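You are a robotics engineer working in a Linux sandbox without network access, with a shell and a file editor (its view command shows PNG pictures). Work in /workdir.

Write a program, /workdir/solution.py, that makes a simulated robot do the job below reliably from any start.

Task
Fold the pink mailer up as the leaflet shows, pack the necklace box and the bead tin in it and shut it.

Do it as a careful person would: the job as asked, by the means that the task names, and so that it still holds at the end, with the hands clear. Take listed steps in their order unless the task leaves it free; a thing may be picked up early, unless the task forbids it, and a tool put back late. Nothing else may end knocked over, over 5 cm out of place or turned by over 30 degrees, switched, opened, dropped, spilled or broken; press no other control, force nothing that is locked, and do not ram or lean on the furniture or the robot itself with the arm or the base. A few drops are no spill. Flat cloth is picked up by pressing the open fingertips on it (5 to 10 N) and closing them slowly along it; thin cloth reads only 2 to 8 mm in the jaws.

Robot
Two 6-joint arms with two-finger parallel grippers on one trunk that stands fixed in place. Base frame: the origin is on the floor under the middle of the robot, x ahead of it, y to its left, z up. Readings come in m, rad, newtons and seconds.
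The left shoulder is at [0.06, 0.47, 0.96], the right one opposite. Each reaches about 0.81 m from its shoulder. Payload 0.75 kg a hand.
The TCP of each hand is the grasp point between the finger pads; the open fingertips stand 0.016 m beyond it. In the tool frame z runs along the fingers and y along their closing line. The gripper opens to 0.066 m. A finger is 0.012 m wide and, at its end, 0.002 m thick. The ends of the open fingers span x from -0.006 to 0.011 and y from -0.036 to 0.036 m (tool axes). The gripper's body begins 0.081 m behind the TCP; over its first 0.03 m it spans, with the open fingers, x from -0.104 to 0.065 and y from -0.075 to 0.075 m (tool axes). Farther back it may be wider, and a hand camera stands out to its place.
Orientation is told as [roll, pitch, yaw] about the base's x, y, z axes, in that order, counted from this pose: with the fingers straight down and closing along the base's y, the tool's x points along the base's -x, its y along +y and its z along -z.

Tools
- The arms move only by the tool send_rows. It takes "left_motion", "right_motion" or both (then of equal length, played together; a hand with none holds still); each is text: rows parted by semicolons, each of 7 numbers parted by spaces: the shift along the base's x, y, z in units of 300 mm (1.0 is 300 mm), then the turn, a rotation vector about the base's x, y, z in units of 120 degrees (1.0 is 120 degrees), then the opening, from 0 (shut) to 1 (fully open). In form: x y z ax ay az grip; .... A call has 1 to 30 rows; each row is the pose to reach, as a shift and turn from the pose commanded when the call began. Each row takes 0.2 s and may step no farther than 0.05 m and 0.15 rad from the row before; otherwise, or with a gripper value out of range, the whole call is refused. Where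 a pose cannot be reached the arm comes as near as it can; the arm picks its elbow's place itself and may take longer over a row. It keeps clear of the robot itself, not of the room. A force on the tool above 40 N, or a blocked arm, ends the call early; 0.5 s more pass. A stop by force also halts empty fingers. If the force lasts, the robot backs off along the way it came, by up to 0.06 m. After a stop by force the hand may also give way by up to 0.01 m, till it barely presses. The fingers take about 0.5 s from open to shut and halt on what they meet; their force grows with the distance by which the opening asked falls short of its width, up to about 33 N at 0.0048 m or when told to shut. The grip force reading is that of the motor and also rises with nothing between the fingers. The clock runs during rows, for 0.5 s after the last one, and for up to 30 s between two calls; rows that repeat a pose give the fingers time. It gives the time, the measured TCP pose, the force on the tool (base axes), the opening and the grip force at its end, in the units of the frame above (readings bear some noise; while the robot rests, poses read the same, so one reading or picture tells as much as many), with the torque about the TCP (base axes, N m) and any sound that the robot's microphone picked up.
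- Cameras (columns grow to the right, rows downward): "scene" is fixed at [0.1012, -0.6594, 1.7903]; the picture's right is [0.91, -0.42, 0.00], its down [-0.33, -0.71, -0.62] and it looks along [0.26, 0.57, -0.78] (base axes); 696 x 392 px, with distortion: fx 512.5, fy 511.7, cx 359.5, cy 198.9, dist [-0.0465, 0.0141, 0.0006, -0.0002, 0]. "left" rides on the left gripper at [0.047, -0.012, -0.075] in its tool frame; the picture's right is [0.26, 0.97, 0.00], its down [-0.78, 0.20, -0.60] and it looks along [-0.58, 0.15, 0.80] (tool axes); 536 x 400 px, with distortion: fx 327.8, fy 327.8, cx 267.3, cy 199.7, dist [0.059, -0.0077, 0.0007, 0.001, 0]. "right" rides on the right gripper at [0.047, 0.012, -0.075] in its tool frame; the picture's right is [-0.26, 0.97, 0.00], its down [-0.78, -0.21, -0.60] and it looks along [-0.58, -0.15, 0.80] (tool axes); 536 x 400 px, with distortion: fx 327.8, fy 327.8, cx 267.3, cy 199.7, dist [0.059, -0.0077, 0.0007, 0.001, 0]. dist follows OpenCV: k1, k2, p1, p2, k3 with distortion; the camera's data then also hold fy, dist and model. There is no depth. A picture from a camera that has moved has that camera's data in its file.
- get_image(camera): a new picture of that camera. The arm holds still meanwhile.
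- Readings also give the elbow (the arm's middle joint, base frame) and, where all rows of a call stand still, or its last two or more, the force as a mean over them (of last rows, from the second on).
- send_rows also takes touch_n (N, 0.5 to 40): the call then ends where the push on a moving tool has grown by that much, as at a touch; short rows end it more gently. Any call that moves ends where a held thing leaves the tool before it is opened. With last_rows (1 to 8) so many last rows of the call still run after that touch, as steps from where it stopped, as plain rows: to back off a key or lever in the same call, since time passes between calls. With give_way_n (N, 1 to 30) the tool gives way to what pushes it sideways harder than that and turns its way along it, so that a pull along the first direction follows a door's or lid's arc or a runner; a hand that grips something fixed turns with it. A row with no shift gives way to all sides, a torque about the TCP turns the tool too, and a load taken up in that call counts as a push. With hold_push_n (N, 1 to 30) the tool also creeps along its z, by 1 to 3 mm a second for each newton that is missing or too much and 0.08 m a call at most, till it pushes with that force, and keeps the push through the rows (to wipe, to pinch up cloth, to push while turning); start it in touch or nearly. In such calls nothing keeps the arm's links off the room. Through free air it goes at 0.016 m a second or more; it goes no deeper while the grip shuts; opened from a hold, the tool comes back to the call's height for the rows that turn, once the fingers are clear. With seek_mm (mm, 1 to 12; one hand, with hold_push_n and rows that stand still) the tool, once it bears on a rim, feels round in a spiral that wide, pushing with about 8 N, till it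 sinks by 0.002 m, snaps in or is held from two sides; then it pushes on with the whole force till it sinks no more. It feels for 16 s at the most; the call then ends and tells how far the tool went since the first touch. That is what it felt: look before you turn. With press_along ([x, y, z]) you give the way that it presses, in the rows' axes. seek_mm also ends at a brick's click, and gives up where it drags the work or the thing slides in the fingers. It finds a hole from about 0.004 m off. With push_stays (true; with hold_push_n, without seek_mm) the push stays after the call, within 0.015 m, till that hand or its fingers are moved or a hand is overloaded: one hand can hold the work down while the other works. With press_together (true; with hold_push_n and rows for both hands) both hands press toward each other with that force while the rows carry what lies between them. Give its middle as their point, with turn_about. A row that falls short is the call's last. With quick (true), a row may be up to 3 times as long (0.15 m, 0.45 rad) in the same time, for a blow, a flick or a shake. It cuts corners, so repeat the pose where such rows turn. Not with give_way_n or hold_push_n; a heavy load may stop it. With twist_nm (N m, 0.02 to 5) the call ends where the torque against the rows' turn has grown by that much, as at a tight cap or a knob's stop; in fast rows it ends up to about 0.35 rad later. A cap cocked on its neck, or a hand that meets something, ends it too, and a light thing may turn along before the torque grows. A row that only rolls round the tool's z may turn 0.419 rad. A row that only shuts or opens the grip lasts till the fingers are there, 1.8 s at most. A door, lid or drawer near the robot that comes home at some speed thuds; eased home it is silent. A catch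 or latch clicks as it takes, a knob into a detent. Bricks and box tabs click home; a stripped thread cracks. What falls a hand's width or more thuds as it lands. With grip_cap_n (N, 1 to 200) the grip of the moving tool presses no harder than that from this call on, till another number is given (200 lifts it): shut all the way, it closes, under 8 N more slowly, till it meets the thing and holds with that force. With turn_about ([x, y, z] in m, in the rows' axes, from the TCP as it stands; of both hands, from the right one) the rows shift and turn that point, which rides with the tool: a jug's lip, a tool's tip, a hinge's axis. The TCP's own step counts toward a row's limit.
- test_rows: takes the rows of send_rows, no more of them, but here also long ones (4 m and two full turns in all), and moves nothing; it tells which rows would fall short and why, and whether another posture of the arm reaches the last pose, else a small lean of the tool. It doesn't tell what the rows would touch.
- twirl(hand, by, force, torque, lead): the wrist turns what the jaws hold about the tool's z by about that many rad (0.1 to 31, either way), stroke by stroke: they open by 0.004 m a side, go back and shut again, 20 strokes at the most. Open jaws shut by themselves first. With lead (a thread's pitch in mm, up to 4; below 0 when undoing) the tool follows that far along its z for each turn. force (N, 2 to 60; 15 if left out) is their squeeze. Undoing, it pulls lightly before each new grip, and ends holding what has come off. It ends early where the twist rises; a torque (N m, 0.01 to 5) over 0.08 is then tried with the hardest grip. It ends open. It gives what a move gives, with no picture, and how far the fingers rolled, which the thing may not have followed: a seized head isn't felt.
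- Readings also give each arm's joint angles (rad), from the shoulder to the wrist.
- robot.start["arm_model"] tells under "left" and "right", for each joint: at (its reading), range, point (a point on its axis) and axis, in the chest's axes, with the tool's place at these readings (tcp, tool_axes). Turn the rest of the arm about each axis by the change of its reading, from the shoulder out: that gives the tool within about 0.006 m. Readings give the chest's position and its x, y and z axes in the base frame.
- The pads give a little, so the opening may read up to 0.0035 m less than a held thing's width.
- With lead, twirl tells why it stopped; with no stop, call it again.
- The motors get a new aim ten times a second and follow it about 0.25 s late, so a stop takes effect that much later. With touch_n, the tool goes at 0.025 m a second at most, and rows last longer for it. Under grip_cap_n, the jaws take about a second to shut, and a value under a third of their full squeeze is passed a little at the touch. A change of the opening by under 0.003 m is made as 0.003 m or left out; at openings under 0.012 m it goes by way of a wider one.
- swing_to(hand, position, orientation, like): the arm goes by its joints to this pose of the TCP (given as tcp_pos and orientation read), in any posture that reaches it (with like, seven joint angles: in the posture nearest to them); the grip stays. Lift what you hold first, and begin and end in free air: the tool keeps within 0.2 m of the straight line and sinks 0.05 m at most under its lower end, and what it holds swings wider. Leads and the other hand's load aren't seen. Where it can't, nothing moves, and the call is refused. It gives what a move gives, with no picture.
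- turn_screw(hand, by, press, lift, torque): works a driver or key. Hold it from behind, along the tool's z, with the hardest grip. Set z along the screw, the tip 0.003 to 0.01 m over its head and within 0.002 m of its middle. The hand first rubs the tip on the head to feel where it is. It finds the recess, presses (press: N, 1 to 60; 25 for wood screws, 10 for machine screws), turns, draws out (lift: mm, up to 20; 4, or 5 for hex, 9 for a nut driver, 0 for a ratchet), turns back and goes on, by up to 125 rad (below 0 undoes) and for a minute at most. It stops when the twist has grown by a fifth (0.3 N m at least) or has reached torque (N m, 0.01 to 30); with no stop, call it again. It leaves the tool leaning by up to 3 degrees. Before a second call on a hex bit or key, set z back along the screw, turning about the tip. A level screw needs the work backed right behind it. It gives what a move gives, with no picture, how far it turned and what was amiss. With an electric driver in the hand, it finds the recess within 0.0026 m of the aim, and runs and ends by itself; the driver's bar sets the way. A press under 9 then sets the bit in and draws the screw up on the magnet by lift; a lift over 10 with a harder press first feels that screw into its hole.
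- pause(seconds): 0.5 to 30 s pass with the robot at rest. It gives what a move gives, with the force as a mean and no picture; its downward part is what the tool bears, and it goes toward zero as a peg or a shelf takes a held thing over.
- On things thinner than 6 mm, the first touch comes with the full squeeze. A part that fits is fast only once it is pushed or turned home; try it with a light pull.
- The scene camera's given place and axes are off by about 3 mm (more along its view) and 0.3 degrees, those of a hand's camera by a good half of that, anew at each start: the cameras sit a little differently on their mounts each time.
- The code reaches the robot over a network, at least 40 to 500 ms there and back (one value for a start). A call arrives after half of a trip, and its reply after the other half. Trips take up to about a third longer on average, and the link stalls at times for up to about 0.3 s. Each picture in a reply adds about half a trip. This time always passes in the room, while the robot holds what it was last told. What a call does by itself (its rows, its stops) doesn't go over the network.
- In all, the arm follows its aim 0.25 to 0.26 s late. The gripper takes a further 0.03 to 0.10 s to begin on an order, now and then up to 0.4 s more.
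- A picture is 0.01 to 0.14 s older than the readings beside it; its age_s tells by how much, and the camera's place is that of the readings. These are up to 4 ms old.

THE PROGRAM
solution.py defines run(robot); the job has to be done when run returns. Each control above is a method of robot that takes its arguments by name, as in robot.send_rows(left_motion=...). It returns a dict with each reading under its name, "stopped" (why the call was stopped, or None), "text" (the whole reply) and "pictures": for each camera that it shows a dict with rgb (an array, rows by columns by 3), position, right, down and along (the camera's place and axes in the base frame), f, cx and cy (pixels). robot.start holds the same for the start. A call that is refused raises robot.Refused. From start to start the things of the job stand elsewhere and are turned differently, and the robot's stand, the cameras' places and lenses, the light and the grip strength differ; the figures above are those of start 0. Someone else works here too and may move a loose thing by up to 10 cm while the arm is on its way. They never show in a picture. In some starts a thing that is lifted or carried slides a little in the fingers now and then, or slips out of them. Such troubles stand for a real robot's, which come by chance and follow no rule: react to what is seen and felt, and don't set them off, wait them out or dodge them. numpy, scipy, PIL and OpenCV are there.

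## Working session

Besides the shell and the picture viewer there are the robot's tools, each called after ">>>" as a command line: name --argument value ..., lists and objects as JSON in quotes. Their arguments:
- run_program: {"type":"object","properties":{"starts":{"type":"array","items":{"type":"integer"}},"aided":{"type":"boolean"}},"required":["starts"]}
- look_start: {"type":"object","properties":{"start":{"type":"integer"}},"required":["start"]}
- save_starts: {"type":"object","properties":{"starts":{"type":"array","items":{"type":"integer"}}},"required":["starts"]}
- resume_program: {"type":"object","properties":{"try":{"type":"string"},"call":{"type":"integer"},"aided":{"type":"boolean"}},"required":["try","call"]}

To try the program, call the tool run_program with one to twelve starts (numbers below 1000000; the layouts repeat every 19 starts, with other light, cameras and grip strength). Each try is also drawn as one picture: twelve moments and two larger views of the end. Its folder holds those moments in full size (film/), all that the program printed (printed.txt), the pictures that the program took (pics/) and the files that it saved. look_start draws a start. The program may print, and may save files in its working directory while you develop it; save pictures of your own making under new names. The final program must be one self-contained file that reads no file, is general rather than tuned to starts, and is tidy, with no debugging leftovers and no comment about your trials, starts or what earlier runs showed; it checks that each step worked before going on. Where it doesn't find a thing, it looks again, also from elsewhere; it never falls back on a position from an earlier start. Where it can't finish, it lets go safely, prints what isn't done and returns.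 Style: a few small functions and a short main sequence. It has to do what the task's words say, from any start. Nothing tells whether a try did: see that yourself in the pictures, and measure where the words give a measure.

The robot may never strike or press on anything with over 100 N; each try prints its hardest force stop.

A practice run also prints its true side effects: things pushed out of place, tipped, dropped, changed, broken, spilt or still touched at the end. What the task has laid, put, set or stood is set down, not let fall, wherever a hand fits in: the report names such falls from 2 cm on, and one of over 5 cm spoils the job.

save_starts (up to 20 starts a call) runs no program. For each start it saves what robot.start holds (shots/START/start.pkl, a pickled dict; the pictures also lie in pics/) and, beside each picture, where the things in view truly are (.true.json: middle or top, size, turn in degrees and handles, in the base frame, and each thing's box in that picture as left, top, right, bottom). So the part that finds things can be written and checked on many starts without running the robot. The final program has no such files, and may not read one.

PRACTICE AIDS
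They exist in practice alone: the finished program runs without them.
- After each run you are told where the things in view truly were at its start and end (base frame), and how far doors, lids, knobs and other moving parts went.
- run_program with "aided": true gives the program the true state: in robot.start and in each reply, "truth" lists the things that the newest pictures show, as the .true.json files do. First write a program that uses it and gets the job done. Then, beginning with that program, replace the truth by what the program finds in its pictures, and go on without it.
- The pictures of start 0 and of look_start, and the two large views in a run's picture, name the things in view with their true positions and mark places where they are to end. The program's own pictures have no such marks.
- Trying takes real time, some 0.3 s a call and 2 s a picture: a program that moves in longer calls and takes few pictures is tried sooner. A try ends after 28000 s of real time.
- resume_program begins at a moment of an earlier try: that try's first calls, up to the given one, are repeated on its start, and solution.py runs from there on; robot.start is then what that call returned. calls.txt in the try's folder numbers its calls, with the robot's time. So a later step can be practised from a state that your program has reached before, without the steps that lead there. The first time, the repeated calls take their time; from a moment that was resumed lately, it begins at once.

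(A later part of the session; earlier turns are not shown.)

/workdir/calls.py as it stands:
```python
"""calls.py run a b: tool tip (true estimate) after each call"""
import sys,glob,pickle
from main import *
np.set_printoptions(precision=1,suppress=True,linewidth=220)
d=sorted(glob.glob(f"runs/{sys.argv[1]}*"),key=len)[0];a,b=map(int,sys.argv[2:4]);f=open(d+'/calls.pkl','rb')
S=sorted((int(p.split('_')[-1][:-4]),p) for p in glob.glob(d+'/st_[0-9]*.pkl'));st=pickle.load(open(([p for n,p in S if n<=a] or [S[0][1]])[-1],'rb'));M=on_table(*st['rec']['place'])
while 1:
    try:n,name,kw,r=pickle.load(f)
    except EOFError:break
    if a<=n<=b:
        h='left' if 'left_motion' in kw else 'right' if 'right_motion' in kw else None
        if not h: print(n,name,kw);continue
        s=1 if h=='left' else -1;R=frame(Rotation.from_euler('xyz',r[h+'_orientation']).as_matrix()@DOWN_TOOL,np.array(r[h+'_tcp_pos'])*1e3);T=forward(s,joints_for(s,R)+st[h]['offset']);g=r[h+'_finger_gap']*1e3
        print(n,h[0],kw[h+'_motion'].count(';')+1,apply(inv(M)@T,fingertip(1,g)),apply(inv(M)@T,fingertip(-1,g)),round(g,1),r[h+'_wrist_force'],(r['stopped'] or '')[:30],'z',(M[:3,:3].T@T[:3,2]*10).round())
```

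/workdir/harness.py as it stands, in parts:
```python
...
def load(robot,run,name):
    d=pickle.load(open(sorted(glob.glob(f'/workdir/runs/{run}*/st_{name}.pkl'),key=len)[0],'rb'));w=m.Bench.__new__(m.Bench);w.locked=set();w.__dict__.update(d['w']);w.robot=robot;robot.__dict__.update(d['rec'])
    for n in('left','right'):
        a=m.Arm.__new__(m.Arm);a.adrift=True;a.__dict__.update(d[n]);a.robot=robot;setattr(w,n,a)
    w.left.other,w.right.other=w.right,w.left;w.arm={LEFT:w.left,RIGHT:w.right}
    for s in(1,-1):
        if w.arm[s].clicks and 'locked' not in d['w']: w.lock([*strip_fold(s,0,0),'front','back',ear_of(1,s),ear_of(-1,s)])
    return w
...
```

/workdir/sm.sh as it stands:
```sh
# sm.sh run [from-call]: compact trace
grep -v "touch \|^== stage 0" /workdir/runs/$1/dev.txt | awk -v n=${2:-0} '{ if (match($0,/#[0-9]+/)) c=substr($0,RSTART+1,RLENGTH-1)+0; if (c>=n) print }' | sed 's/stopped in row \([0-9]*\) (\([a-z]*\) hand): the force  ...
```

>>> run_program --starts '[58,72,70,41,43,44,45,46]' --aided true

```text
start 58: the program ran to its end; ended at 2740 s after 1117 calls; force stops 1, the hardest at 40 N; side effects: order necklace was dropped, not set down; necklace box was let fall 8 cm into its place; picture: runs/079_start58/film.png
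truly, at the start (base frame, m): pink mailer middle [0.449, 0.229, 0.741], turned -57.0 degrees; necklace box middle [0.509, -0.102, 0.758], turned -93.0 degrees; pink mailer inside top [0.452, 0.231, 0.743], turned -57.0 degrees; bead tin middle [0.406, -0.091, 0.757], turned 83.0 degrees; pink mailer front wall middle [0.371, 0.179, 0.741], turned to 0.0 degrees (shut 90.0, open 0.0); pink mailer left front ear middle [0.305, 0.282, 0.741], turned to -0.0 degrees (shut 90.0, open 0.0); pink mailer left outer wall middle [0.378, 0.338, 0.741], turned to 0.0 degrees (shut 90.0, open 0.0); pink mailer left wall top middle [0.359, 0.367, 0.741], turned to 0.0 degrees (shut 90.0, open 0.0); pink mailer right front ear middle [0.439, 0.077, 0.741], turned to -0.0 degrees (shut 90.0, open 0.0); pink mailer back wall middle [0.527, 0.28, 0.741], turned to -0.0 degrees (shut 90.0, open 0.0); pink mailer right outer wall middle [0.52, 0.12, 0.741], turned to 0.0 degrees (shut 90.0, open 0.0); pink mailer left inner wall middle [0.34, 0.396, 0.741], turned to 0.0 degrees (shut 90.0, open 0.0); pink mailer left back ear middle [0.459, 0.382, 0.741], turned to 0.0 degrees (shut 90.0, open 0.0); pink mailer right wall top middle [0.539, 0.091, 0.741], turned to 0.0 degrees (shut 90.0, open 0.0); pink mailer right back ear middle [0.592, 0.177, 0.741], turned to 0.0 degrees (shut 90.0, open 0.0); pink mailer right inner wall middle [0.557, 0.062, 0.741], turned to 0.0 degrees (shut 90.0, open 0.0)
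truly, at the end (base frame, m): pink mailer right wall top middle [0.377, -0.006, 0.805], turned to 89.5 degrees (shut 90.0, open 0.0); pink mailer left wall top middle [0.293, 0.165, 0.804], turned to 91.0 degrees (shut 90.0, open 0.0); pink mailer right outer wall middle [0.379, -0.008, 0.773], turned to 89.6 degrees (shut 90.0, open 0.0); pink mailer right lid wing middle [0.374, 0.002, 0.779], turned to 89.1 degrees (shut 90.0, open 0.0); pink mailer right inner wall middle [0.375, -0.002, 0.774], turned to 89.8 degrees (shut 90.0, open 0.0); blue bead board middle [0.47, -0.099, 0.744], turned -96.0 degrees; pink mailer left outer wall middle [0.291, 0.168, 0.773], turned to 89.6 degrees (shut 90.0, open 0.0); pink mailer left inner wall middle [0.295, 0.162, 0.773], turned to 88.3 degrees (shut 90.0, open 0.0); pink mailer left lid wing middle [0.298, 0.156, 0.779], turned to 94.9 degrees (shut 90.0, open 0.0); pink mailer front wall middle [0.279, 0.052, 0.773], turned to 89.2 degrees (shut 90.0, open 0.0); pink mailer tuck flap middle [0.282, 0.054, 0.772], turned to 88.6 degrees (shut 90.0, open 0.0); pink mailer lid middle [0.335, 0.08, 0.802], turned to 91.0 degrees (shut 90.0, open 0.0); pink mailer back wall middle [0.39, 0.107, 0.773], turned to 91.2 degrees (shut 90.0, open 0.0)
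truly, parts that move: pink mailer front wall turns from 90 (shut) to 0 (open) degrees: 0 at the start, -0.4 to 149.7 on the way, 89.2 at the end; pink mailer left front ear turns from 90 (shut) to 0 (open) degrees: -0 at the start, -50.7 to 156.8 on the way, 89.5 at the end; pink mailer left outer wall turns from 90 (shut) to 0 (open) degrees: 0 at the start, -0.8 to 90.4 on the way, 89.6 at the end; pink mailer left wall top turns from 90 (shut) to 0 (open) degrees: 0 at the start, 0 to 97.5 on the way, 91 at the end; pink mailer right front ear turns from 90 (shut) to 0 (open) degrees: -0 at the start, -33.8 to 138.3 on the way, 89.5 at the end; pink mailer back wall turns from 90 (shut) to 0 (open) degrees: -0 at the start, -0.1 to 146.3 on the way, 91.2 at the end; pink mailer right outer wall turns from 90 (shut) to 0 (open) degrees: 0 at the start, -4.2 to 90.4 on the way, 89.6 at the end; pink mailer left inner wall turns from 90 (shut) to 0 (open) degrees: 0 at the start, 0 to 107.5 on the way, 88.3 at the end
OK #1116 t2739 real3698 fixes[]

start 72: the program ran to its end; ended at 2528 s after 1133 calls; force stops 0; side effects: none; picture: runs/079_start72/film.png
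truly, at the start (base frame, m): pink mailer middle [0.445, 0.271, 0.741], turned -69.0 degrees; necklace box middle [0.559, -0.135, 0.758], turned -74.0 degrees; pink mailer inside top [0.449, 0.273, 0.743], turned -69.0 degrees; bead tin middle [0.457, -0.157, 0.757], turned 102.0 degrees; pink mailer front wall middle [0.359, 0.239, 0.741], turned to 0.0 degrees (shut 90.0, open 0.0); pink mailer right front ear middle [0.403, 0.125, 0.741], turned to -0.0 degrees (shut 90.0, open 0.0); pink mailer left front ear middle [0.316, 0.354, 0.741], turned to -0.0 degrees (shut 90.0, open 0.0); pink mailer right outer wall middle [0.491, 0.15, 0.741], turned to 0.0 degrees (shut 90.0, open 0.0); pink mailer left outer wall middle [0.4, 0.393, 0.741], turned to 0.0 degrees (shut 90.0, open 0.0); pink mailer right wall top middle [0.504, 0.117, 0.741], turned to 0.0 degrees (shut 90.0, open 0.0); pink mailer back wall middle [0.533, 0.304, 0.741], turned to -0.0 degrees (shut 90.0, open 0.0); pink mailer left wall top middle [0.387, 0.426, 0.741], turned to 0.0 degrees (shut 90.0, open 0.0); pink mailer right inner wall middle [0.516, 0.085, 0.741], turned to 0.0 degrees (shut 90.0, open 0.0); pink mailer right back ear middle [0.574, 0.189, 0.741], turned to 0.0 degrees (shut 90.0, open 0.0); pink mailer left inner wall middle [0.375, 0.458, 0.741], turned to 0.0 degrees (shut 90.0, open 0.0); pink mailer left back ear middle [0.488, 0.418, 0.741], turned to 0.0 degrees (shut 90.0, open 0.0)
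truly, at the end (base frame, m): pink mailer middle [0.331, 0.08, 0.741], turned -68.0 degrees; pink mailer right wall top middle [0.367, -0.008, 0.805], turned to 87.1 degrees (shut 90.0, open 0.0); pink mailer right outer wall middle [0.368, -0.011, 0.773], turned to 89.6 degrees (shut 90.0, open 0.0); pink mailer right inner wall middle [0.365, -0.005, 0.774], turned to 92.3 degrees (shut 90.0, open 0.0); pink mailer right lid wing middle [0.363, 0.001, 0.779], turned to 95.0 degrees (shut 90.0, open 0.0); pink mailer left wall top middle [0.295, 0.168, 0.804], turned to 91.0 degrees (shut 90.0, open 0.0); blue bead board middle [0.519, -0.154, 0.744], turned -73.0 degrees; pink mailer left outer wall middle [0.294, 0.171, 0.773], turned to 89.6 degrees (shut 90.0, open 0.0); pink mailer left inner wall middle [0.297, 0.165, 0.773], turned to 88.3 degrees (shut 90.0, open 0.0); pink mailer left lid wing middle [0.299, 0.159, 0.779], turned to 93.6 degrees (shut 90.0, open 0.0); pink mailer front wall middle [0.273, 0.057, 0.773], turned to 89.2 degrees (shut 90.0, open 0.0); pink mailer tuck flap middle [0.276, 0.058, 0.772], turned to 88.6 degrees (shut 90.0, open 0.0); pink mailer lid middle [0.331, 0.08, 0.802], turned to 91.0 degrees (shut 90.0, open 0.0); pink mailer back wall middle [0.387, 0.103, 0.773], turned to 91.2 degrees (shut 90.0, open 0.0)
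truly, parts that move: pink mailer front wall turns from 90 (shut) to 0 (open) degrees: 0 at the start, -0.3 to 150.8 on the way, 89.2 at the end; pink mailer right front ear turns from 90 (shut) to 0 (open) degrees: -0 at the start, -38.4 to 142.1 on the way, 89.5 at the end; pink mailer left front ear turns from 90 (shut) to 0 (open) degrees: -0 at the start, -52.4 to 165.7 on the way, 89.5 at the end; pink mailer right outer wall turns from 90 (shut) to 0 (open) degrees: 0 at the start, -5.7 to 90.4 on the way, 89.6 at the end; pink mailer left outer wall turns from 90 (shut) to 0 (open) degrees: 0 at the start, -1.1 to 90.4 on the way, 89.6 at the end; pink mailer right wall top turns from 90 (shut) to 0 (open) degrees: 0 at the start, -0.2 to 98.8 on the way, 87.1 at the end; pink mailer back wall turns from 90 (shut) to 0 (open) degrees: -0 at the start, -0.3 to 147.7 on the way, 91.2 at the end; pink mailer left wall top turns from 90 (shut) to 0 (open) degrees: 0 at the start, 0 to 99 on the way, 91 at the end
OK #1132 t2528 real3445 fixes[]

start 70: the program ran to its end; ended at 1352 s after 562 calls; force stops 0; side effects: order box left side is still touched; order box left inner is still touched; order box left dust is still touched; picture: runs/079_start70/film.png
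truly, at the start (base frame, m): pink mailer middle [0.346, 0.279, 0.741], turned -72.0 degrees; necklace box middle [0.443, -0.029, 0.758], turned -57.0 degrees; bead tin middle [0.352, -0.079, 0.757], turned 119.0 degrees; pink mailer left back ear middle [0.395, 0.424, 0.741], turned to 0.0 degrees (shut 90.0, open 0.0); pink mailer left wall top middle [0.295, 0.435, 0.741], turned to 0.0 degrees (shut 90.0, open 0.0); pink mailer left outer wall middle [0.306, 0.402, 0.741], turned to 0.0 degrees (shut 90.0, open 0.0); pink mailer right front ear middle [0.298, 0.134, 0.741], turned to -0.0 degrees (shut 90.0, open 0.0); blue bead board middle [0.408, -0.049, 0.744], turned -61.0 degrees; pink mailer left inner wall middle [0.284, 0.468, 0.741], turned to 0.0 degrees (shut 90.0, open 0.0); pink mailer right inner wall middle [0.409, 0.09, 0.741], turned to 0.0 degrees (shut 90.0, open 0.0); pink mailer left lid wing middle [0.488, 0.442, 0.741], turned to 0.0 degrees (shut 90.0, open 0.0); pink mailer right wall top middle [0.398, 0.122, 0.741], turned to 0.0 degrees (shut 90.0, open 0.0); pink mailer right outer wall middle [0.387, 0.155, 0.741], turned to 0.0 degrees (shut 90.0, open 0.0); pink mailer back wall middle [0.435, 0.308, 0.741], turned to -0.0 degrees (shut 90.0, open 0.0); pink mailer left front ear middle [0.221, 0.366, 0.741], turned to -0.0 degrees (shut 90.0, open 0.0); pink mailer lid middle [0.522, 0.337, 0.741], turned to -0.0 degrees (shut 90.0, open 0.0)
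truly, at the end (base frame, m): pink mailer middle [0.3, 0.281, 0.742], turned -79.0 degrees; necklace box middle [0.443, -0.029, 0.758], turned -57.0 degrees; pink mailer inside top [0.304, 0.282, 0.743], turned -79.0 degrees; bead tin middle [0.352, -0.079, 0.757], turned 119.0 degrees; pink mailer left inner wall middle [0.282, 0.371, 0.773], turned to 86.2 degrees (shut 90.0, open 0.0); pink mailer left outer wall middle [0.281, 0.377, 0.773], turned to 90.0 degrees (shut 90.0, open 0.0); pink mailer left front ear middle [0.247, 0.367, 0.772], turned to 89.6 degrees (shut 90.0, open 0.0); pink mailer left wall top middle [0.281, 0.374, 0.804], turned to 94.3 degrees (shut 90.0, open 0.0); pink mailer front wall middle [0.239, 0.269, 0.773], turned to 88.6 degrees (shut 90.0, open 0.0); pink mailer back wall middle [0.361, 0.293, 0.773], turned to 88.0 degrees (shut 90.0, open 0.0); pink mailer left lid wing middle [0.345, 0.403, 0.865], turned to -0.0 degrees (shut 90.0, open 0.0); pink mailer lid middle [0.366, 0.294, 0.864], turned to -1.9 degrees (shut 90.0, open 0.0); pink mailer right lid wing middle [0.388, 0.186, 0.865], turned to 0.7 degrees (shut 90.0, open 0.0); pink mailer tuck flap middle [0.372, 0.296, 0.952], turned to -0.0 degrees (shut 90.0, open 0.0); pink mailer right front ear middle [0.285, 0.177, 0.772], turned to 82.2 degrees (shut 90.0, open 0.0); pink mailer right outer wall middle [0.326, 0.154, 0.742], turned to -0.0 degrees (shut 90.0, open 0.0)
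truly, parts that move: pink mailer left back ear turns from 90 (shut) to 0 (open) degrees: 0 at the start, -50.7 to 151.1 on the way, 89.6 at the end; pink mailer left wall top turns from 90 (shut) to 0 (open) degrees: 0 at the start, 0 to 97.8 on the way, 94.3 at the end; pink mailer left outer wall turns from 90 (shut) to 0 (open) degrees: 0 at the start, -0.3 to 90.5 on the way, 90 at the end; pink mailer right front ear turns from 90 (shut) to 0 (open) degrees: -0 at the start, -32.9 to 138.3 on the way, 82.2 at the end; pink mailer left inner wall turns from 90 (shut) to 0 (open) degrees: 0 at the start, 0 to 109.8 on the way, 86.2 at the end; pink mailer right inner wall turns from 90 (shut) to 0 (open) degrees: 0 at the start, 0 to 2.6 on the way, 0.1 at the end; pink mailer left lid wing turns from 90 (shut) to 0 (open) degrees: 0 at the start, 0 to 0 on the way, -0 at the end; pink mailer right wall top turns from 90 (shut) to 0 (open) degrees: 0 at the start, -0.2 to 1.8 on the way, 0.2 at the end
FAIL the right side: the right hand cannot get to its work #561 t1352 real1809 fixes[82]

start 41: the program ran to its end; ended at 2380 s after 1005 calls; force stops 0; side effects: none; picture: runs/079_start41/film.png
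truly, at the start (base frame, m): pink mailer middle [0.347, 0.247, 0.741], turned -63.0 degrees; necklace box middle [0.288, -0.218, 0.758], turned 179.0 degrees; pink mailer inside top [0.35, 0.249, 0.743], turned -63.0 degrees; bead tin middle [0.296, -0.114, 0.757], turned -5.0 degrees; pink mailer back wall middle [0.43, 0.29, 0.741], turned to -0.0 degrees (shut 90.0, open 0.0); pink mailer left back ear middle [0.372, 0.398, 0.741], turned to 0.0 degrees (shut 90.0, open 0.0); pink mailer lid middle [0.511, 0.332, 0.741], turned to -0.0 degrees (shut 90.0, open 0.0); pink mailer left outer wall middle [0.287, 0.362, 0.741], turned to 0.0 degrees (shut 90.0, open 0.0); pink mailer right back ear middle [0.485, 0.18, 0.741], turned to 0.0 degrees (shut 90.0, open 0.0); pink mailer left lid wing middle [0.461, 0.43, 0.741], turned to 0.0 degrees (shut 90.0, open 0.0); pink mailer right outer wall middle [0.407, 0.131, 0.741], turned to 0.0 degrees (shut 90.0, open 0.0); pink mailer front wall middle [0.265, 0.204, 0.741], turned to 0.0 degrees (shut 90.0, open 0.0); pink mailer left wall top middle [0.271, 0.393, 0.741], turned to 0.0 degrees (shut 90.0, open 0.0); pink mailer right lid wing middle [0.562, 0.234, 0.741], turned to 0.0 degrees (shut 90.0, open 0.0); pink mailer right front ear middle [0.322, 0.096, 0.741], turned to -0.0 degrees (shut 90.0, open 0.0); pink mailer right wall top middle [0.423, 0.1, 0.741], turned to 0.0 degrees (shut 90.0, open 0.0)
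truly, at the end (base frame, m): blue bead board middle [0.291, -0.178, 0.744], turned 175.0 degrees; pink mailer right wall top middle [0.367, -0.001, 0.805], turned to 90.1 degrees (shut 90.0, open 0.0); pink mailer right outer wall middle [0.369, -0.004, 0.773], turned to 89.6 degrees (shut 90.0, open 0.0); pink mailer left wall top middle [0.296, 0.176, 0.804], turned to 91.9 degrees (shut 90.0, open 0.0); pink mailer right inner wall middle [0.366, 0.003, 0.773], turned to 89.2 degrees (shut 90.0, open 0.0); pink mailer right lid wing middle [0.364, 0.009, 0.779], turned to 94.7 degrees (shut 90.0, open 0.0); pink mailer left outer wall middle [0.295, 0.179, 0.773], turned to 89.6 degrees (shut 90.0, open 0.0); pink mailer left inner wall middle [0.298, 0.172, 0.773], turned to 87.5 degrees (shut 90.0, open 0.0); pink mailer left lid wing middle [0.3, 0.167, 0.779], turned to 92.7 degrees (shut 90.0, open 0.0); pink mailer front wall middle [0.274, 0.065, 0.773], turned to 89.2 degrees (shut 90.0, open 0.0); pink mailer tuck flap middle [0.277, 0.066, 0.772], turned to 88.6 degrees (shut 90.0, open 0.0); pink mailer lid middle [0.332, 0.088, 0.802], turned to 91.0 degrees (shut 90.0, open 0.0); pink mailer back wall middle [0.388, 0.11, 0.773], turned to 91.2 degrees (shut 90.0, open 0.0); teal t-shirt middle [0.63, -0.287, 0.772], its own corners (two of the hem, then the upper outer ends) [[0.634, -0.366, 0.741], [0.626, -0.294, 0.741], [0.728, -0.238, 0.741], [0.553, -0.342, 0.741]], the middle of its top edge [0.652, -0.203, 0.745], 20% lying open
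truly, parts that move: pink mailer back wall turns from 90 (shut) to 0 (open) degrees: -0 at the start, -0 to 148.3 on the way, 91.2 at the end; pink mailer left back ear turns from 90 (shut) to 0 (open) degrees: 0 at the start, -51.4 to 152 on the way, 89.6 at the end; pink mailer lid turns from 90 (shut) to 0 (open) degrees: -0 at the start, -4.8 to 91 on the way, 91 at the end; pink mailer left outer wall turns from 90 (shut) to 0 (open) degrees: 0 at the start, -0.7 to 90.4 on the way, 89.6 at the end; pink mailer right back ear turns from 90 (shut) to 0 (open) degrees: 0 at the start, -29 to 156 on the way, 89.6 at the end; pink mailer left lid wing turns from 90 (shut) to 0 (open) degrees: 0 at the start, -22.7 to 155.6 on the way, 92.7 at the end; pink mailer right outer wall turns from 90 (shut) to 0 (open) degrees: 0 at the start, -4.8 to 90.4 on the way, 89.6 at the end; pink mailer front wall turns from 90 (shut) to 0 (open) degrees: 0 at the start, -0.8 to 149.9 on the way, 89.2 at the end
OK #1004 t2379 real3244 fixes[]

start 43: the program ran to its end; ended at 2346 s after 1092 calls; force stops 0; side effects: none; picture: runs/079_start43/film.png
truly, at the start (base frame, m): pink mailer middle [0.392, 0.225, 0.741], turned -60.0 degrees; necklace box middle [0.436, -0.261, 0.758], turned -157.0 degrees; pink mailer inside top [0.395, 0.227, 0.743], turned -60.0 degrees; bead tin middle [0.401, -0.162, 0.757], turned 19.0 degrees; blue bead board middle [0.423, -0.223, 0.744], turned -161.0 degrees; pink mailer front wall middle [0.311, 0.179, 0.741], turned to 0.0 degrees (shut 90.0, open 0.0); pink mailer left outer wall middle [0.327, 0.338, 0.741], turned to 0.0 degrees (shut 90.0, open 0.0); pink mailer left front ear middle [0.251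, 0.285, 0.741], turned to -0.0 degrees (shut 90.0, open 0.0); pink mailer right front ear middle [0.373, 0.073, 0.741], turned to -0.0 degrees (shut 90.0, open 0.0); pink mailer back wall middle [0.472, 0.271, 0.741], turned to -0.0 degrees (shut 90.0, open 0.0); pink mailer left wall top middle [0.309, 0.368, 0.741], turned to 0.0 degrees (shut 90.0, open 0.0); pink mailer right outer wall middle [0.456, 0.112, 0.741], turned to 0.0 degrees (shut 90.0, open 0.0); pink mailer left back ear middle [0.41, 0.377, 0.741], turned to 0.0 degrees (shut 90.0, open 0.0); pink mailer right inner wall middle [0.491, 0.052, 0.741], turned to 0.0 degrees (shut 90.0, open 0.0); pink mailer left inner wall middle [0.292, 0.398, 0.741], turned to 0.0 degrees (shut 90.0, open 0.0); pink mailer right wall top middle [0.474, 0.082, 0.741], turned to 0.0 degrees (shut 90.0, open 0.0)
truly, at the end (base frame, m): blue bead board middle [0.423, -0.223, 0.744], turned -161.0 degrees; pink mailer right wall top middle [0.36, -0.009, 0.805], turned to 85.5 degrees (shut 90.0, open 0.0); pink mailer right outer wall middle [0.361, -0.012, 0.773], turned to 89.6 degrees (shut 90.0, open 0.0); pink mailer right inner wall middle [0.358, -0.005, 0.774], turned to 93.9 degrees (shut 90.0, open 0.0); pink mailer right lid wing middle [0.356, 0.001, 0.779], turned to 94.7 degrees (shut 90.0, open 0.0); pink mailer left wall top middle [0.294, 0.17, 0.804], turned to 91.7 degrees (shut 90.0, open 0.0); pink mailer left outer wall middle [0.293, 0.173, 0.773], turned to 89.6 degrees (shut 90.0, open 0.0); pink mailer left inner wall middle [0.295, 0.166, 0.773], turned to 87.7 degrees (shut 90.0, open 0.0); pink mailer left lid wing middle [0.297, 0.162, 0.779], turned to 90.0 degrees (shut 90.0,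 open 0.0); pink mailer front wall middle [0.269, 0.059, 0.773], turned to 89.2 degrees (shut 90.0, open 0.0); pink mailer tuck flap middle [0.272, 0.06, 0.772], turned to 88.6 degrees (shut 90.0, open 0.0); pink mailer lid middle [0.327, 0.08, 0.802], turned to 91.0 degrees (shut 90.0, open 0.0); pink mailer back wall middle [0.384, 0.101, 0.773], turned to 91.2 degrees (shut 90.0, open 0.0); teal t-shirt middle [0.68, -0.287, 0.772], its own corners (two of the hem, then the upper outer ends) [[0.685, -0.366, 0.741], [0.676, -0.294, 0.741], [0.778, -0.237, 0.741], [0.603, -0.341, 0.741]], the middle of its top edge [0.702, -0.203, 0.745], 20% lying open
truly, parts that move: pink mailer front wall turns from 90 (shut) to 0 (open) degrees: 0 at the start, -0.5 to 150.3 on the way, 89.2 at the end; pink mailer left outer wall turns from 90 (shut) to 0 (open) degrees: 0 at the start, -0.1 to 90.5 on the way, 89.6 at the end; pink mailer left front ear turns from 90 (shut) to 0 (open) degrees: -0 at the start, -50.3 to 139.6 on the way, 89.5 at the end; pink mailer right front ear turns from 90 (shut) to 0 (open) degrees: -0 at the start, -36.2 to 150 on the way, 89.5 at the end; pink mailer back wall turns from 90 (shut) to 0 (open) degrees: -0 at the start, -0 to 144.2 on the way, 91.2 at the end; pink mailer left wall top turns from 90 (shut) to 0 (open) degrees: 0 at the start, -0.1 to 98.2 on the way, 91.7 at the end; pink mailer right outer wall turns from 90 (shut) to 0 (open) degrees: 0 at the start, -4.4 to 90.4 on the way, 89.6 at the end; pink mailer left back ear turns from 90 (shut) to 0 (open) degrees: 0 at the start, -48.1 to 151.7 on the way, 89.6 at the end
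OK #1091 t2346 real3328 fixes[457]

start 44: the program ran to its end; ended at 2341 s after 1116 calls; force stops 4, the hardest at 60 N; side effects: none; picture: runs/079_start44/film.png
truly, at the start (base frame, m): pink mailer middle [0.372, 0.179, 0.741], turned -81.0 degrees; necklace box middle [0.436, -0.223, 0.758], turned 153.0 degrees; pink mailer inside top [0.376, 0.18, 0.743], turned -81.0 degrees; bead tin middle [0.489, -0.133, 0.757], turned -31.0 degrees; pink mailer right inner wall middle [0.402, -0.018, 0.741], turned to 0.0 degrees (shut 90.0, open 0.0); pink mailer right wall top middle [0.397, 0.016, 0.741], turned to 0.0 degrees (shut 90.0, open 0.0); pink mailer right front ear middle [0.3, 0.044, 0.741], turned to -0.0 degrees (shut 90.0, open 0.0); pink mailer right outer wall middle [0.392, 0.05, 0.741], turned to 0.0 degrees (shut 90.0, open 0.0); blue bead board middle [0.456, -0.188, 0.744], turned 149.0 degrees; pink mailer back wall middle [0.464, 0.193, 0.741], turned to -0.0 degrees (shut 90.0, open 0.0); pink mailer front wall middle [0.281, 0.165, 0.741], turned to 0.0 degrees (shut 90.0, open 0.0); pink mailer left outer wall middle [0.353, 0.308, 0.741], turned to 0.0 degrees (shut 90.0, open 0.0); pink mailer right back ear middle [0.481, 0.072, 0.741], turned to 0.0 degrees (shut 90.0, open 0.0); pink mailer left back ear middle [0.445, 0.314, 0.741], turned to 0.0 degrees (shut 90.0, open 0.0); pink mailer left front ear middle [0.263, 0.286, 0.741], turned to -0.0 degrees (shut 90.0, open 0.0); pink mailer left wall top middle [0.348, 0.342, 0.741], turned to 0.0 degrees (shut 90.0, open 0.0)
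truly, at the end (base frame, m): blue bead board middle [0.457, -0.188, 0.744], turned 149.0 degrees; pink mailer left wall top middle [0.307, 0.188, 0.805], turned to 89.5 degrees (shut 90.0, open 0.0); pink mailer right wall top middle [0.371, 0.009, 0.805], turned to 85.8 degrees (shut 90.0, open 0.0); pink mailer left outer wall middle [0.306, 0.191, 0.773], turned to 89.6 degrees (shut 90.0, open 0.0); pink mailer left inner wall middle [0.309, 0.185, 0.774], turned to 89.9 degrees (shut 90.0, open 0.0); pink mailer left lid wing middle [0.31, 0.18, 0.779], turned to 91.5 degrees (shut 90.0, open 0.0); pink mailer right outer wall middle [0.372, 0.006, 0.773], turned to 89.6 degrees (shut 90.0, open 0.0); pink mailer right inner wall middle [0.37, 0.013, 0.774], turned to 93.5 degrees (shut 90.0, open 0.0); pink mailer right lid wing middle [0.368, 0.019, 0.779], turned to 95.0 degrees (shut 90.0, open 0.0); pink mailer front wall middle [0.281, 0.078, 0.773], turned to 89.2 degrees (shut 90.0, open 0.0); pink mailer tuck flap middle [0.284, 0.079, 0.772], turned to 88.7 degrees (shut 90.0, open 0.0); pink mailer lid middle [0.339, 0.099, 0.802], turned to 91.0 degrees (shut 90.0, open 0.0); pink mailer back wall middle [0.397, 0.119, 0.773], turned to 91.2 degrees (shut 90.0, open 0.0); teal t-shirt middle [0.68, -0.287, 0.772], its own corners (two of the hem, then the upper outer ends) [[0.685, -0.366, 0.741], [0.676, -0.294, 0.741], [0.778, -0.237, 0.741], [0.603, -0.341, 0.741]], the middle of its top edge [0.702, -0.203, 0.745], 20% lying open
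truly, parts that move: pink mailer right inner wall turns from 90 (shut) to 0 (open) degrees: 0 at the start, 0 to 110.1 on the way, 93.5 at the end; pink mailer right wall top turns from 90 (shut) to 0 (open) degrees: 0 at the start, -0.3 to 99 on the way, 85.8 at the end; pink mailer right front ear turns from 90 (shut) to 0 (open) degrees: -0 at the start, -41.9 to 152.6 on the way, 89.5 at the end; pink mailer right outer wall turns from 90 (shut) to 0 (open) degrees: 0 at the start, -4.2 to 90.4 on the way, 89.6 at the end; pink mailer back wall turns from 90 (shut) to 0 (open) degrees: -0 at the start, -0 to 146.6 on the way, 91.2 at the end; pink mailer front wall turns from 90 (shut) to 0 (open) degrees: 0 at the start, -0.8 to 151.7 on the way, 89.2 at the end; pink mailer left outer wall turns from 90 (shut) to 0 (open) degrees: 0 at the start, -0.2 to 90.4 on the way, 89.6 at the end; pink mailer right back ear turns from 90 (shut) to 0 (open) degrees: 0 at the start, -25.2 to 158.7 on the way, 89.6 at the end
OK #1115 t2341 real3250 fixes[435]

start 45: the program ran to its end; ended at 2503 s after 1146 calls; force stops 0; side effects: none; picture: runs/079_start45/film.png
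truly, at the start (base frame, m): pink mailer middle [0.361, 0.229, 0.741], turned -63.0 degrees; necklace box middle [0.309, -0.244, 0.758], turned 180.0 degrees; pink mailer inside top [0.364, 0.231, 0.743], turned -63.0 degrees; bead tin middle [0.317, -0.14, 0.757], turned -4.0 degrees; pink mailer back wall middle [0.443, 0.272, 0.741], turned to -0.0 degrees (shut 90.0, open 0.0); pink mailer left back ear middle [0.386, 0.38, 0.741], turned to 0.0 degrees (shut 90.0, open 0.0); pink mailer left outer wall middle [0.301, 0.345, 0.741], turned to 0.0 degrees (shut 90.0, open 0.0); blue bead board middle [0.312, -0.204, 0.744], turned 176.0 degrees; pink mailer left wall top middle [0.285, 0.376, 0.741], turned to 0.0 degrees (shut 90.0, open 0.0); pink mailer right front ear middle [0.336, 0.079, 0.741], turned to -0.0 degrees (shut 90.0, open 0.0); pink mailer front wall middle [0.279, 0.187, 0.741], turned to 0.0 degrees (shut 90.0, open 0.0); pink mailer lid middle [0.524, 0.315, 0.741], turned to -0.0 degrees (shut 90.0, open 0.0); pink mailer right inner wall middle [0.453, 0.053, 0.741], turned to 0.0 degrees (shut 90.0, open 0.0); pink mailer left front ear middle [0.223, 0.296, 0.741], turned to -0.0 degrees (shut 90.0, open 0.0); pink mailer left lid wing middle [0.474, 0.413, 0.741], turned to 0.0 degrees (shut 90.0, open 0.0); pink mailer right back ear middle [0.499, 0.163, 0.741], turned to 0.0 degrees (shut 90.0, open 0.0)
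truly, at the end (base frame, m): blue bead board middle [0.312, -0.204, 0.744], turned 176.0 degrees; pink mailer left wall top middle [0.272, 0.194, 0.804], turned to 91.6 degrees (shut 90.0, open 0.0); pink mailer left outer wall middle [0.271, 0.197, 0.773], turned to 89.6 degrees (shut 90.0, open 0.0); pink mailer right wall top middle [0.343, 0.017, 0.805], turned to 86.6 degrees (shut 90.0, open 0.0); pink mailer left inner wall middle [0.273, 0.19, 0.773], turned to 87.8 degrees (shut 90.0, open 0.0); pink mailer left lid wing middle [0.276, 0.185, 0.779], turned to 92.8 degrees (shut 90.0, open 0.0); pink mailer right outer wall middle [0.345, 0.014, 0.773], turned to 89.6 degrees (shut 90.0, open 0.0); pink mailer right inner wall middle [0.342, 0.021, 0.774], turned to 92.7 degrees (shut 90.0, open 0.0); pink mailer right lid wing middle [0.34, 0.026, 0.779], turned to 91.9 degrees (shut 90.0, open 0.0); pink mailer lid middle [0.308, 0.106, 0.802], turned to 90.9 degrees (shut 90.0, open 0.0); pink mailer back wall middle [0.364, 0.128, 0.773], turned to 91.2 degrees (shut 90.0, open 0.0); pink mailer front wall middle [0.25, 0.082, 0.773], turned to 89.2 degrees (shut 90.0, open 0.0); pink mailer tuck flap middle [0.253, 0.084, 0.772], turned to 88.7 degrees (shut 90.0, open 0.0); teal t-shirt middle [0.63, -0.287, 0.772], its own corners (two of the hem, then the upper outer ends) [[0.634, -0.366, 0.741], [0.626, -0.294, 0.741], [0.728, -0.238, 0.741], [0.553, -0.342, 0.741]], the middle of its top edge [0.652, -0.203, 0.745], 20% lying open
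truly, parts that move: pink mailer back wall turns from 90 (shut) to 0 (open) degrees: -0 at the start, -0.3 to 145.2 on the way, 91.2 at the end; pink mailer left back ear turns from 90 (shut) to 0 (open) degrees: 0 at the start, -52.2 to 148.1 on the way, 89.6 at the end; pink mailer left outer wall turns from 90 (shut) to 0 (open) degrees: 0 at the start, -0.5 to 90.4 on the way, 89.6 at the end; pink mailer left wall top turns from 90 (shut) to 0 (open) degrees: 0 at the start, 0 to 98.6 on the way, 91.6 at the end; pink mailer right front ear turns from 90 (shut) to 0 (open) degrees: -0 at the start, -40.9 to 138.8 on the way, 89.5 at the end; pink mailer front wall turns from 90 (shut) to 0 (open) degrees: 0 at the start, -0.7 to 151.4 on the way, 89.2 at the end; pink mailer lid turns from 90 (shut) to 0 (open) degrees: -0 at the start, -5.6 to 91 on the way, 90.9 at the end; pink mailer right inner wall turns from 90 (shut) to 0 (open) degrees: 0 at the start, 0 to 107.4 on the way, 92.7 at the end
OK #1145 t2502 real3402 fixes[]

start 46: the program ran to its end; ended at 2579 s after 1106 calls; force stops 0; side effects: none; picture: runs/079_start46/film.png
truly, at the start (base frame, m): pink mailer middle [0.336, 0.216, 0.741], turned -98.0 degrees; necklace box middle [0.394, -0.185, 0.758], turned -18.0 degrees; pink mailer inside top [0.34, 0.216, 0.743], turned -98.0 degrees; bead tin middle [0.355, -0.282, 0.757], turned 158.0 degrees; pink mailer left back ear middle [0.445, 0.324, 0.741], turned to 0.0 degrees (shut 90.0, open 0.0); pink mailer back wall middle [0.428, 0.203, 0.741], turned to -0.0 degrees (shut 90.0, open 0.0); pink mailer left lid wing middle [0.535, 0.299, 0.741], turned to 0.0 degrees (shut 90.0, open 0.0); pink mailer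 lid middle [0.518, 0.189, 0.741], turned to -0.0 degrees (shut 90.0, open 0.0); pink mailer left outer wall middle [0.355, 0.345, 0.741], turned to 0.0 degrees (shut 90.0, open 0.0); pink mailer right inner wall middle [0.307, 0.019, 0.741], turned to 0.0 degrees (shut 90.0, open 0.0); pink mailer left wall top middle [0.36, 0.38, 0.741], turned to 0.0 degrees (shut 90.0, open 0.0); pink mailer right wall top middle [0.312, 0.053, 0.741], turned to 0.0 degrees (shut 90.0, open 0.0); pink mailer left inner wall middle [0.365, 0.413, 0.741], turned to 0.0 degrees (shut 90.0, open 0.0); blue bead board middle [0.379, -0.222, 0.744], turned -22.0 degrees; pink mailer right outer wall middle [0.317, 0.088, 0.741], turned to 0.0 degrees (shut 90.0, open 0.0); pink mailer right back ear middle [0.409, 0.082, 0.741], turned to 0.0 degrees (shut 90.0, open 0.0)
truly, at the end (base frame, m): blue bead board middle [0.379, -0.222, 0.744], turned -22.0 degrees; pink mailer right wall top middle [0.371, -0.018, 0.805], turned to 86.6 degrees (shut 90.0, open 0.0); pink mailer right outer wall middle [0.373, -0.021, 0.773], turned to 89.6 degrees (shut 90.0, open 0.0); pink mailer right lid wing middle [0.368, -0.01, 0.779], turned to 89.3 degrees (shut 90.0, open 0.0); pink mailer right inner wall middle [0.37, -0.014, 0.774], turned to 92.7 degrees (shut 90.0, open 0.0); pink mailer left wall top middle [0.294, 0.156, 0.804], turned to 92.2 degrees (shut 90.0, open 0.0); pink mailer left outer wall middle [0.293, 0.159, 0.773], turned to 89.6 degrees (shut 90.0, open 0.0); pink mailer left inner wall middle [0.296, 0.153, 0.773], turned to 87.2 degrees (shut 90.0, open 0.0); pink mailer left lid wing middle [0.298, 0.147, 0.779], turned to 94.2 degrees (shut 90.0, open 0.0); pink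 mailer front wall middle [0.276, 0.044, 0.773], turned to 89.2 degrees (shut 90.0, open 0.0); pink mailer tuck flap middle [0.279, 0.045, 0.772], turned to 88.6 degrees (shut 90.0, open 0.0); pink mailer lid middle [0.333, 0.069, 0.802], turned to 91.0 degrees (shut 90.0, open 0.0); teal t-shirt middle [0.63, -0.287, 0.772], its own corners (two of the hem, then the upper outer ends) [[0.635, -0.366, 0.741], [0.626, -0.294, 0.741], [0.728, -0.237, 0.741], [0.553, -0.342, 0.741]], the middle of its top edge [0.652, -0.203, 0.745], 20% lying open; pink mailer back wall middle [0.388, 0.094, 0.773], turned to 91.2 degrees (shut 90.0, open 0.0)
truly, parts that move: pink mailer left back ear turns from 90 (shut) to 0 (open) degrees: 0 at the start, -51.7 to 154.9 on the way, 89.6 at the end; pink mailer back wall turns from 90 (shut) to 0 (open) degrees: -0 at the start, -0.1 to 146.5 on the way, 91.2 at the end; pink mailer left lid wing turns from 90 (shut) to 0 (open) degrees: 0 at the start, -27.5 to 158 on the way, 94.2 at the end; pink mailer lid turns from 90 (shut) to 0 (open) degrees: -0 at the start, -5.2 to 91 on the way, 91 at the end; pink mailer left outer wall turns from 90 (shut) to 0 (open) degrees: 0 at the start, -0.2 to 90.4 on the way, 89.6 at the end; pink mailer right inner wall turns from 90 (shut) to 0 (open) degrees: 0 at the start, 0 to 110.7 on the way, 92.7 at the end; pink mailer left wall top turns from 90 (shut) to 0 (open) degrees: 0 at the start, -0.1 to 98 on the way, 92.2 at the end; pink mailer right wall top turns from 90 (shut) to 0 (open) degrees: 0 at the start, -0.2 to 98.6 on the way, 86.6 at the end
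OK #1105 t2578 real3536 fixes[726]
```

```bash
cd /workdir; for s in 58 44 45 43 46 72 41; do echo "## $s"; sh sm.sh 079_start$s 0 125 | grep -E 'INJECT|stop r|FAIL|False' | grep -v 'left the tool'; done; echo '## 70'; sh sm.sh 079_start70 455 190
```

```text
## 58
INJECT* mailer best_stroke [-16.5 45.4 0.6]
INJECT* slip necklace box [3.8 -52.3 86.3]
 spot #784 necklace box False [355. 43. 743.]
 spot #789 necklace box False [355. 43. 743.]
 spot #798 necklace box False [359. 43. 743.]
 spot #811 necklace box False [359. 43. 743.]
 !! 820 ['right stop r1 40 N 
INJECT* move bead tin [-12.2 96.3]
 spot #846 bead tin False [406. -92. 748.]
 spot #857 bead tin False [406. -92. 748.]
INJECT* mailer pinch_wall [-5. 73.4 10.6]
INJECT* mailer shut_lid [50.2 -44.4 -7. ]
## 44
INJECT* mailer best_stroke [31.1 -38.9 -3.9]
INJECT* move necklace box [62.1 -18.1]
 spot #694 necklace box False [436. -223. 748.]
 spot #701 necklace box False [436. -223. 748.]
INJECT* move bead tin [88.8 -35.4]
 spot #743 bead tin False [490. -133. 748.]
INJECT* slip bead tin [12.8 -194.5 90.4]
 !! 788 ['right stop r1 47 N 
 !! 792 ['right stop r1 45 N 
 !! 793 ['right stop r3 60 N 
 !! 870 ['right stop r1 41 N 
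INJECT* mailer pinch_wall [16.6 48.1 8.3]
## 45
INJECT* mailer hold_flat [16.1 -86.3 2.3]
INJECT* move necklace box [-67.4 43.6]
 spot #807 necklace box False [309. -244. 748.]
INJECT* slip necklace box [4.1 -148.1 88.2]
 spot #840 necklace box False [389. -53. 740.]
 spot #843 necklace box False [389. -53. 740.]
INJECT* slip bead tin [9.9 -139.7 88.8]
 spot #910 bead tin False [387. -38. 740.]
 spot #913 bead tin False [387. -38. 740.]
## 43
INJECT* mailer hold_flat [13.5 84. -5.7]
INJECT* slip necklace box [-9.1 -286. 88.9]
INJECT* move bead tin [89.9 -25.9]
 spot #771 bead tin False [402. -163. 748.]
INJECT* mailer pinch_wall [-11.6 64.3 -11.9]
## 46
INJECT* mailer hold_flat [-59.5 -62.8 0.3]
INJECT* slip necklace box [2. -203.9 86.3]
 spot #799 necklace box False [404. -105. 740.]
INJECT* move bead tin [-87.7 0.5]
 spot #845 bead tin False [355. -281. 748.]
 spot #855 bead tin False [355. -281. 748.]
INJECT* mailer pinch_wall [-10.6 -85.7 -10.4]
## 72
INJECT* mailer hold_flat [-38.6 -19.2 -5. ]
INJECT* move necklace box [90.5 -27.2]
 spot #745 necklace box False [557. -142. 748.]
INJECT* slip necklace box [60.1 -237.4 91. ]
INJECT* slip bead tin [10.7 -216. 84.2]
INJECT* mailer pinch_wall [-79.6 -33.4 0.4]
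INJECT* mailer shut_lid [11.6 -48.8 11.1]
## 41
INJECT* move necklace box [35.6 -49.5]
 spot #702 necklace box False [288. -218. 748.]
INJECT* move bead tin [-76. -5.5]
 spot #743 bead tin False [296. -114. 748.]
INJECT* slip bead tin [-83.2 -183. 92.9]
## 70
 see #458 l2 M408,313,-2 e[-0.1 0.2 -0.1] Lo:90(90) Lt:80(77) Li:99(91) 
press_top #458 1 20
pinch_wall #468 1 18
== stage 4 the right side #480 real1497
carry #480 [300. 280. 12.]
pinch_wall #484 1 18
 see #498 r2 M301,280,11 e[-0.9 0.3 0.3] 
fold_ear #498 -1 -1
sweep_ear #498 -1 -1
 see #514 r1 M301,280,12 e[-0.8 1.5 -0.4] front:88(90) Rfe:5(5) 
 see #537 r2 M300,281,12 e[1.2 1.7 -1. ] front:89(90) Rfe:82(83) 
fold_ear #537 1 -1
sweep_ear #537 1 -1
 !! 543 ['right hand out of reach, approached as far as the arm can: row 2 (row 2: joint 2 at its end (1 is at the shoulder); short by 0.005 m and 0.0 rad)']
 !! 544 ['right hand out of reach, approached as far as the arm can: row 1 (row 1: joint 2 at its end (1 is at the shoulder); short by 0.005 m and 0.0 rad)']
 !! 545 ['right hand out of reach, approached as far as the arm can: row 1 (row 1: joint 2 at its end (1 is at the shoulder); short by 0.011 m and 0.017 rad)']
 see #557 r1 M300,281,11 e[1.5 3.5 -0.5] back:88(90) Rbe:7(4) 
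 !! 559 ['right hand out of reach, approached as far as the arm can: row 13 (row 13: joint 6 at its end (1 is at the shoulder); short by 0.006 m and 0.122 rad)']
 !! 560 ['right hand out of reach, approached as far as the arm can: row 3 (row 3: joint 6 at its end (1 is at the shoulder); short by 0.006 m and 0.087 rad)']
 !! 561 ['right hand out of reach, approached as far as the arm can: row 3 (row 3: joint 6 at its end (1 is at the shoulder); short by 0.006 m and 0.07 rad)']
== end FAIL the right side: the right hand cannot get to its work #561 real1809
 peek end #562 M[300. 281. 11.] tilt0 front:88.6 back:88.0 Lfe:89.6? Lbe:89.6 Lo:90.0 Lt:94.3 Li:86.2 Rfe:82.2 Rbe:6.7?
```

```bash
cd /workdir; sh sm.sh 079_start58 770 130 | head -24; sh sm.sh 079_start44 770 130 | head -12; python3 calls.py 079_start44 783 795 | cut -c1-130; cat > /tmp/q.py <<'E'
import sys;sys.path.insert(0,'/workdir')
from harness import *
np.set_printoptions(precision=2)
d=pickle.load(open('/workdir/shots/13/start.pkl','rb'));print([j['range'] for j in d['arm_model']['right']['joints']] if 'joints' in d['arm_model']['right'] else d['arm_model']['right'])
f=open('/workdir/runs/079_start70/calls.pkl','rb')
while 1:
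    try:n,name,kw,r=pickle.load(f)
    except EOFError:break
    if n in(543,545,558,559,560,561): print(n,r['right_joint angles'])
st=pickle.load(open('/workdir/runs/079_start70/st_557.pkl','rb'));print(st['right']['offset'],st['right']['lag'].T)
E
python3 /tmp/q.py | cut -c1-400
```

```text
 see #779 r1 M330,91,22 e[1.3 3. -0.4] 
 spot #784 necklace box False [355. 43. 743.]
 spot #789 necklace box False [355. 43. 743.]
 spot #794 necklace box True [355. 43. 743.] [-1.3 0.1 -0.2] 2
pack_once #794 necklace box
 spot #798 necklace box False [359. 43. 743.]
 see #804 r1 M333,90,23 e[1.5 3.9 -0.3] 
 spot #806 necklace box True [359. 43. 743.] [0.7 2.1 -0.2] 0
pack_once #806 necklace box
 spot #811 necklace box False [359. 43. 743.]
 !! 820 ['right stop r1 40 N 
 see #832 r1 M337,80,27 plan[-3. 14. -4.] e[0.7 2.5 0.1] 
 spot #837 necklace box True [365. 37. 743.] [0.7 2.1 -0.2] -1
 spot #840 bead tin True [406. -92. 748.] [3.2 5.3 0. ] 6
INJECT* move bead tin [-12.2 96.3]
pack_once #840 bead tin
 spot #846 bead tin False [406. -92. 748.]
 see #852 r1 M337,80,27 e[1.2 3.3 0.1] 
 spot #857 bead tin False [406. -92. 748.]
 spot #861 bead tin True [406. -92. 748.] [1. 3.5 0. ] 6
pack_once #861 bead tin
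 spot #866 bead tin True [406. -92. 748.] [3. 3.5 0. ] 6
 see #887 r1 M336,81,27 e[1. 3. -0.] 
 spot #890 bead tin True [332. 117. 743.] [-0.9 4.2 -0.2] 10
 see #774 r1 M337,84,22 e[-2.9 1.5 0.3] 
 spot #779 bead tin True [345. -49. 740.] [-1.5 2.6 0. ] -61
pack_once #779 bead tin
 spot #785 bead tin True [345. -49. 740.] [-0.5 1.6 0. ] -61
 !! 788 ['right stop r1 47 N 
 !! 792 ['right stop r1 45 N 
 !! 793 ['right stop r3 60 N 
 see #807 r1 M346,212,4 plan[-12. -127. 18.] e[-2.7 1.8 0.7] AGAIN
 see #811 r2 M346,212,4 e[-3.6 1.4 0.9] 
 spot #815 bead tin True [345. -49. 740.] [-0.5 1.6 0. ] -61
carry #815 [330. 85. 22.]
pinch_wall #820 1 18
783 r 1 [ -82.9 -112.5   54.4] [ -42.4 -164.5   54.5] 65.9 [-2.6, -1.6, -7.2]  z [ 3.  3. -9.]
784 r 1 [ -81.7 -113.3   52.2] [ -41.2 -165.3   52.1] 65.9 [-7.0, -6.6, 4.0]  z [ 3.  3. -9.]
785 get_image {'camera': 'right'}
786 r 13 [-44.7 -85.   63.7] [  -4.4 -137.1   63.9] 65.9 [-7.6, -13.5, 27.0]  z [ 4.  3. -9.]
787 r 1 [-44.2 -85.1  63.7] [  -4.  -137.3   63.8] 65.9 [-1.0, -0.5, 37.7]  z [ 4.  3. -9.]
788 r 1 [-44.9 -84.8  63.7] [  -5.  -137.2   63.6] 65.9 [0.7, 0.0, 0.4] stopped in row 1 (right hand): z [ 4.  3. -9.]
789 swing_to {'hand': 'right', 'position': [0.3513123241997776, -0.0584741558492794, 0.7902931660141965], 'orientation': [0.006493
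790 r 1 [-44.8 -85.4  63.4] [  -4.9 -137.8   63.5] 65.9 [-2.3, -3.1, 25.5]  z [ 4.  3. -9.]
791 r 1 [-44.7 -85.7  63.4] [  -4.7 -138.1   63.3] 65.9 [-0.3, 3.1, 31.1]  z [ 4.  3. -9.]
792 r 1 [-45.1 -85.1  63.4] [  -5.1 -137.5   63.3] 65.9 [0.1, -0.5, 1.4] stopped in row 1 (right hand): z [ 4.  3. -9.]
793 r 3 [-43.3 -83.1  63.2] [  -3.2 -135.4   62.8] 65.9 [-0.2, -3.5, 3.5] stopped in row 3 (right hand): z [ 4.  3. -8.]
794 r 6 [ -55.4 -109.2   32.1] [ -29.  -142.6   31.9] 42.6 [-0.9, 0.9, 2.6]  z [ 3.  3. -9.]
795 r 14 [-0.5 18.2 57.3] [-0.5 18.2 57.3] 0.0 [-8.1, -19.4, 2.1]  z [ 3.  1. -9.]
{'at': [1.10602, 0.64141, 0.0, 0.61244, 0.0014, 1.91026, 1.09799], 'range': [[-3.05433, 3.05433], [-1.81514, 1.22173], [0.0, 0.0], [0.03491, 3.10669], [-3.05433, 3.05433], [-1.8326, 2.19911], [-3.05433, 3.05433]], 'point': [[0.06, -0.47, -0.0481], [0.06, -0.47, 0.0], [0.06, -0.47, 0.0], [0.1618, -0.2669, 0.2047], [0.247, -0.097, 0.2671], [0.2896, -0.0121, 0.2982], [0.2884, -0.0141, 0.1935]], 'axis
543 [0.976, 1.227, 0.0, 0.611, 0.562, 0.876, -1.297]
545 [0.979, 1.23, 0.0, 0.646, 0.581, 0.85, -1.309]
558 [0.846, 1.101, 0.0, 0.218, 0.85, 1.154, -1.541]
559 [0.824, 1.21, 0.0, 0.049, 0.911, 1.192, -2.754]
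560 [0.822, 1.21, 0.0, 0.049, 0.92, 1.192, -2.775]
561 [0.82, 1.211, 0.0, 0.047, 0.92, 1.19, -2.805]
[-0.03 -0.    0.    0.08  0.01  0.07] [[ 0.    0.   -0.    0.   -0.   -0.  ]
 [ 0.    0.01  0.01  0.    0.    0.  ]]
```

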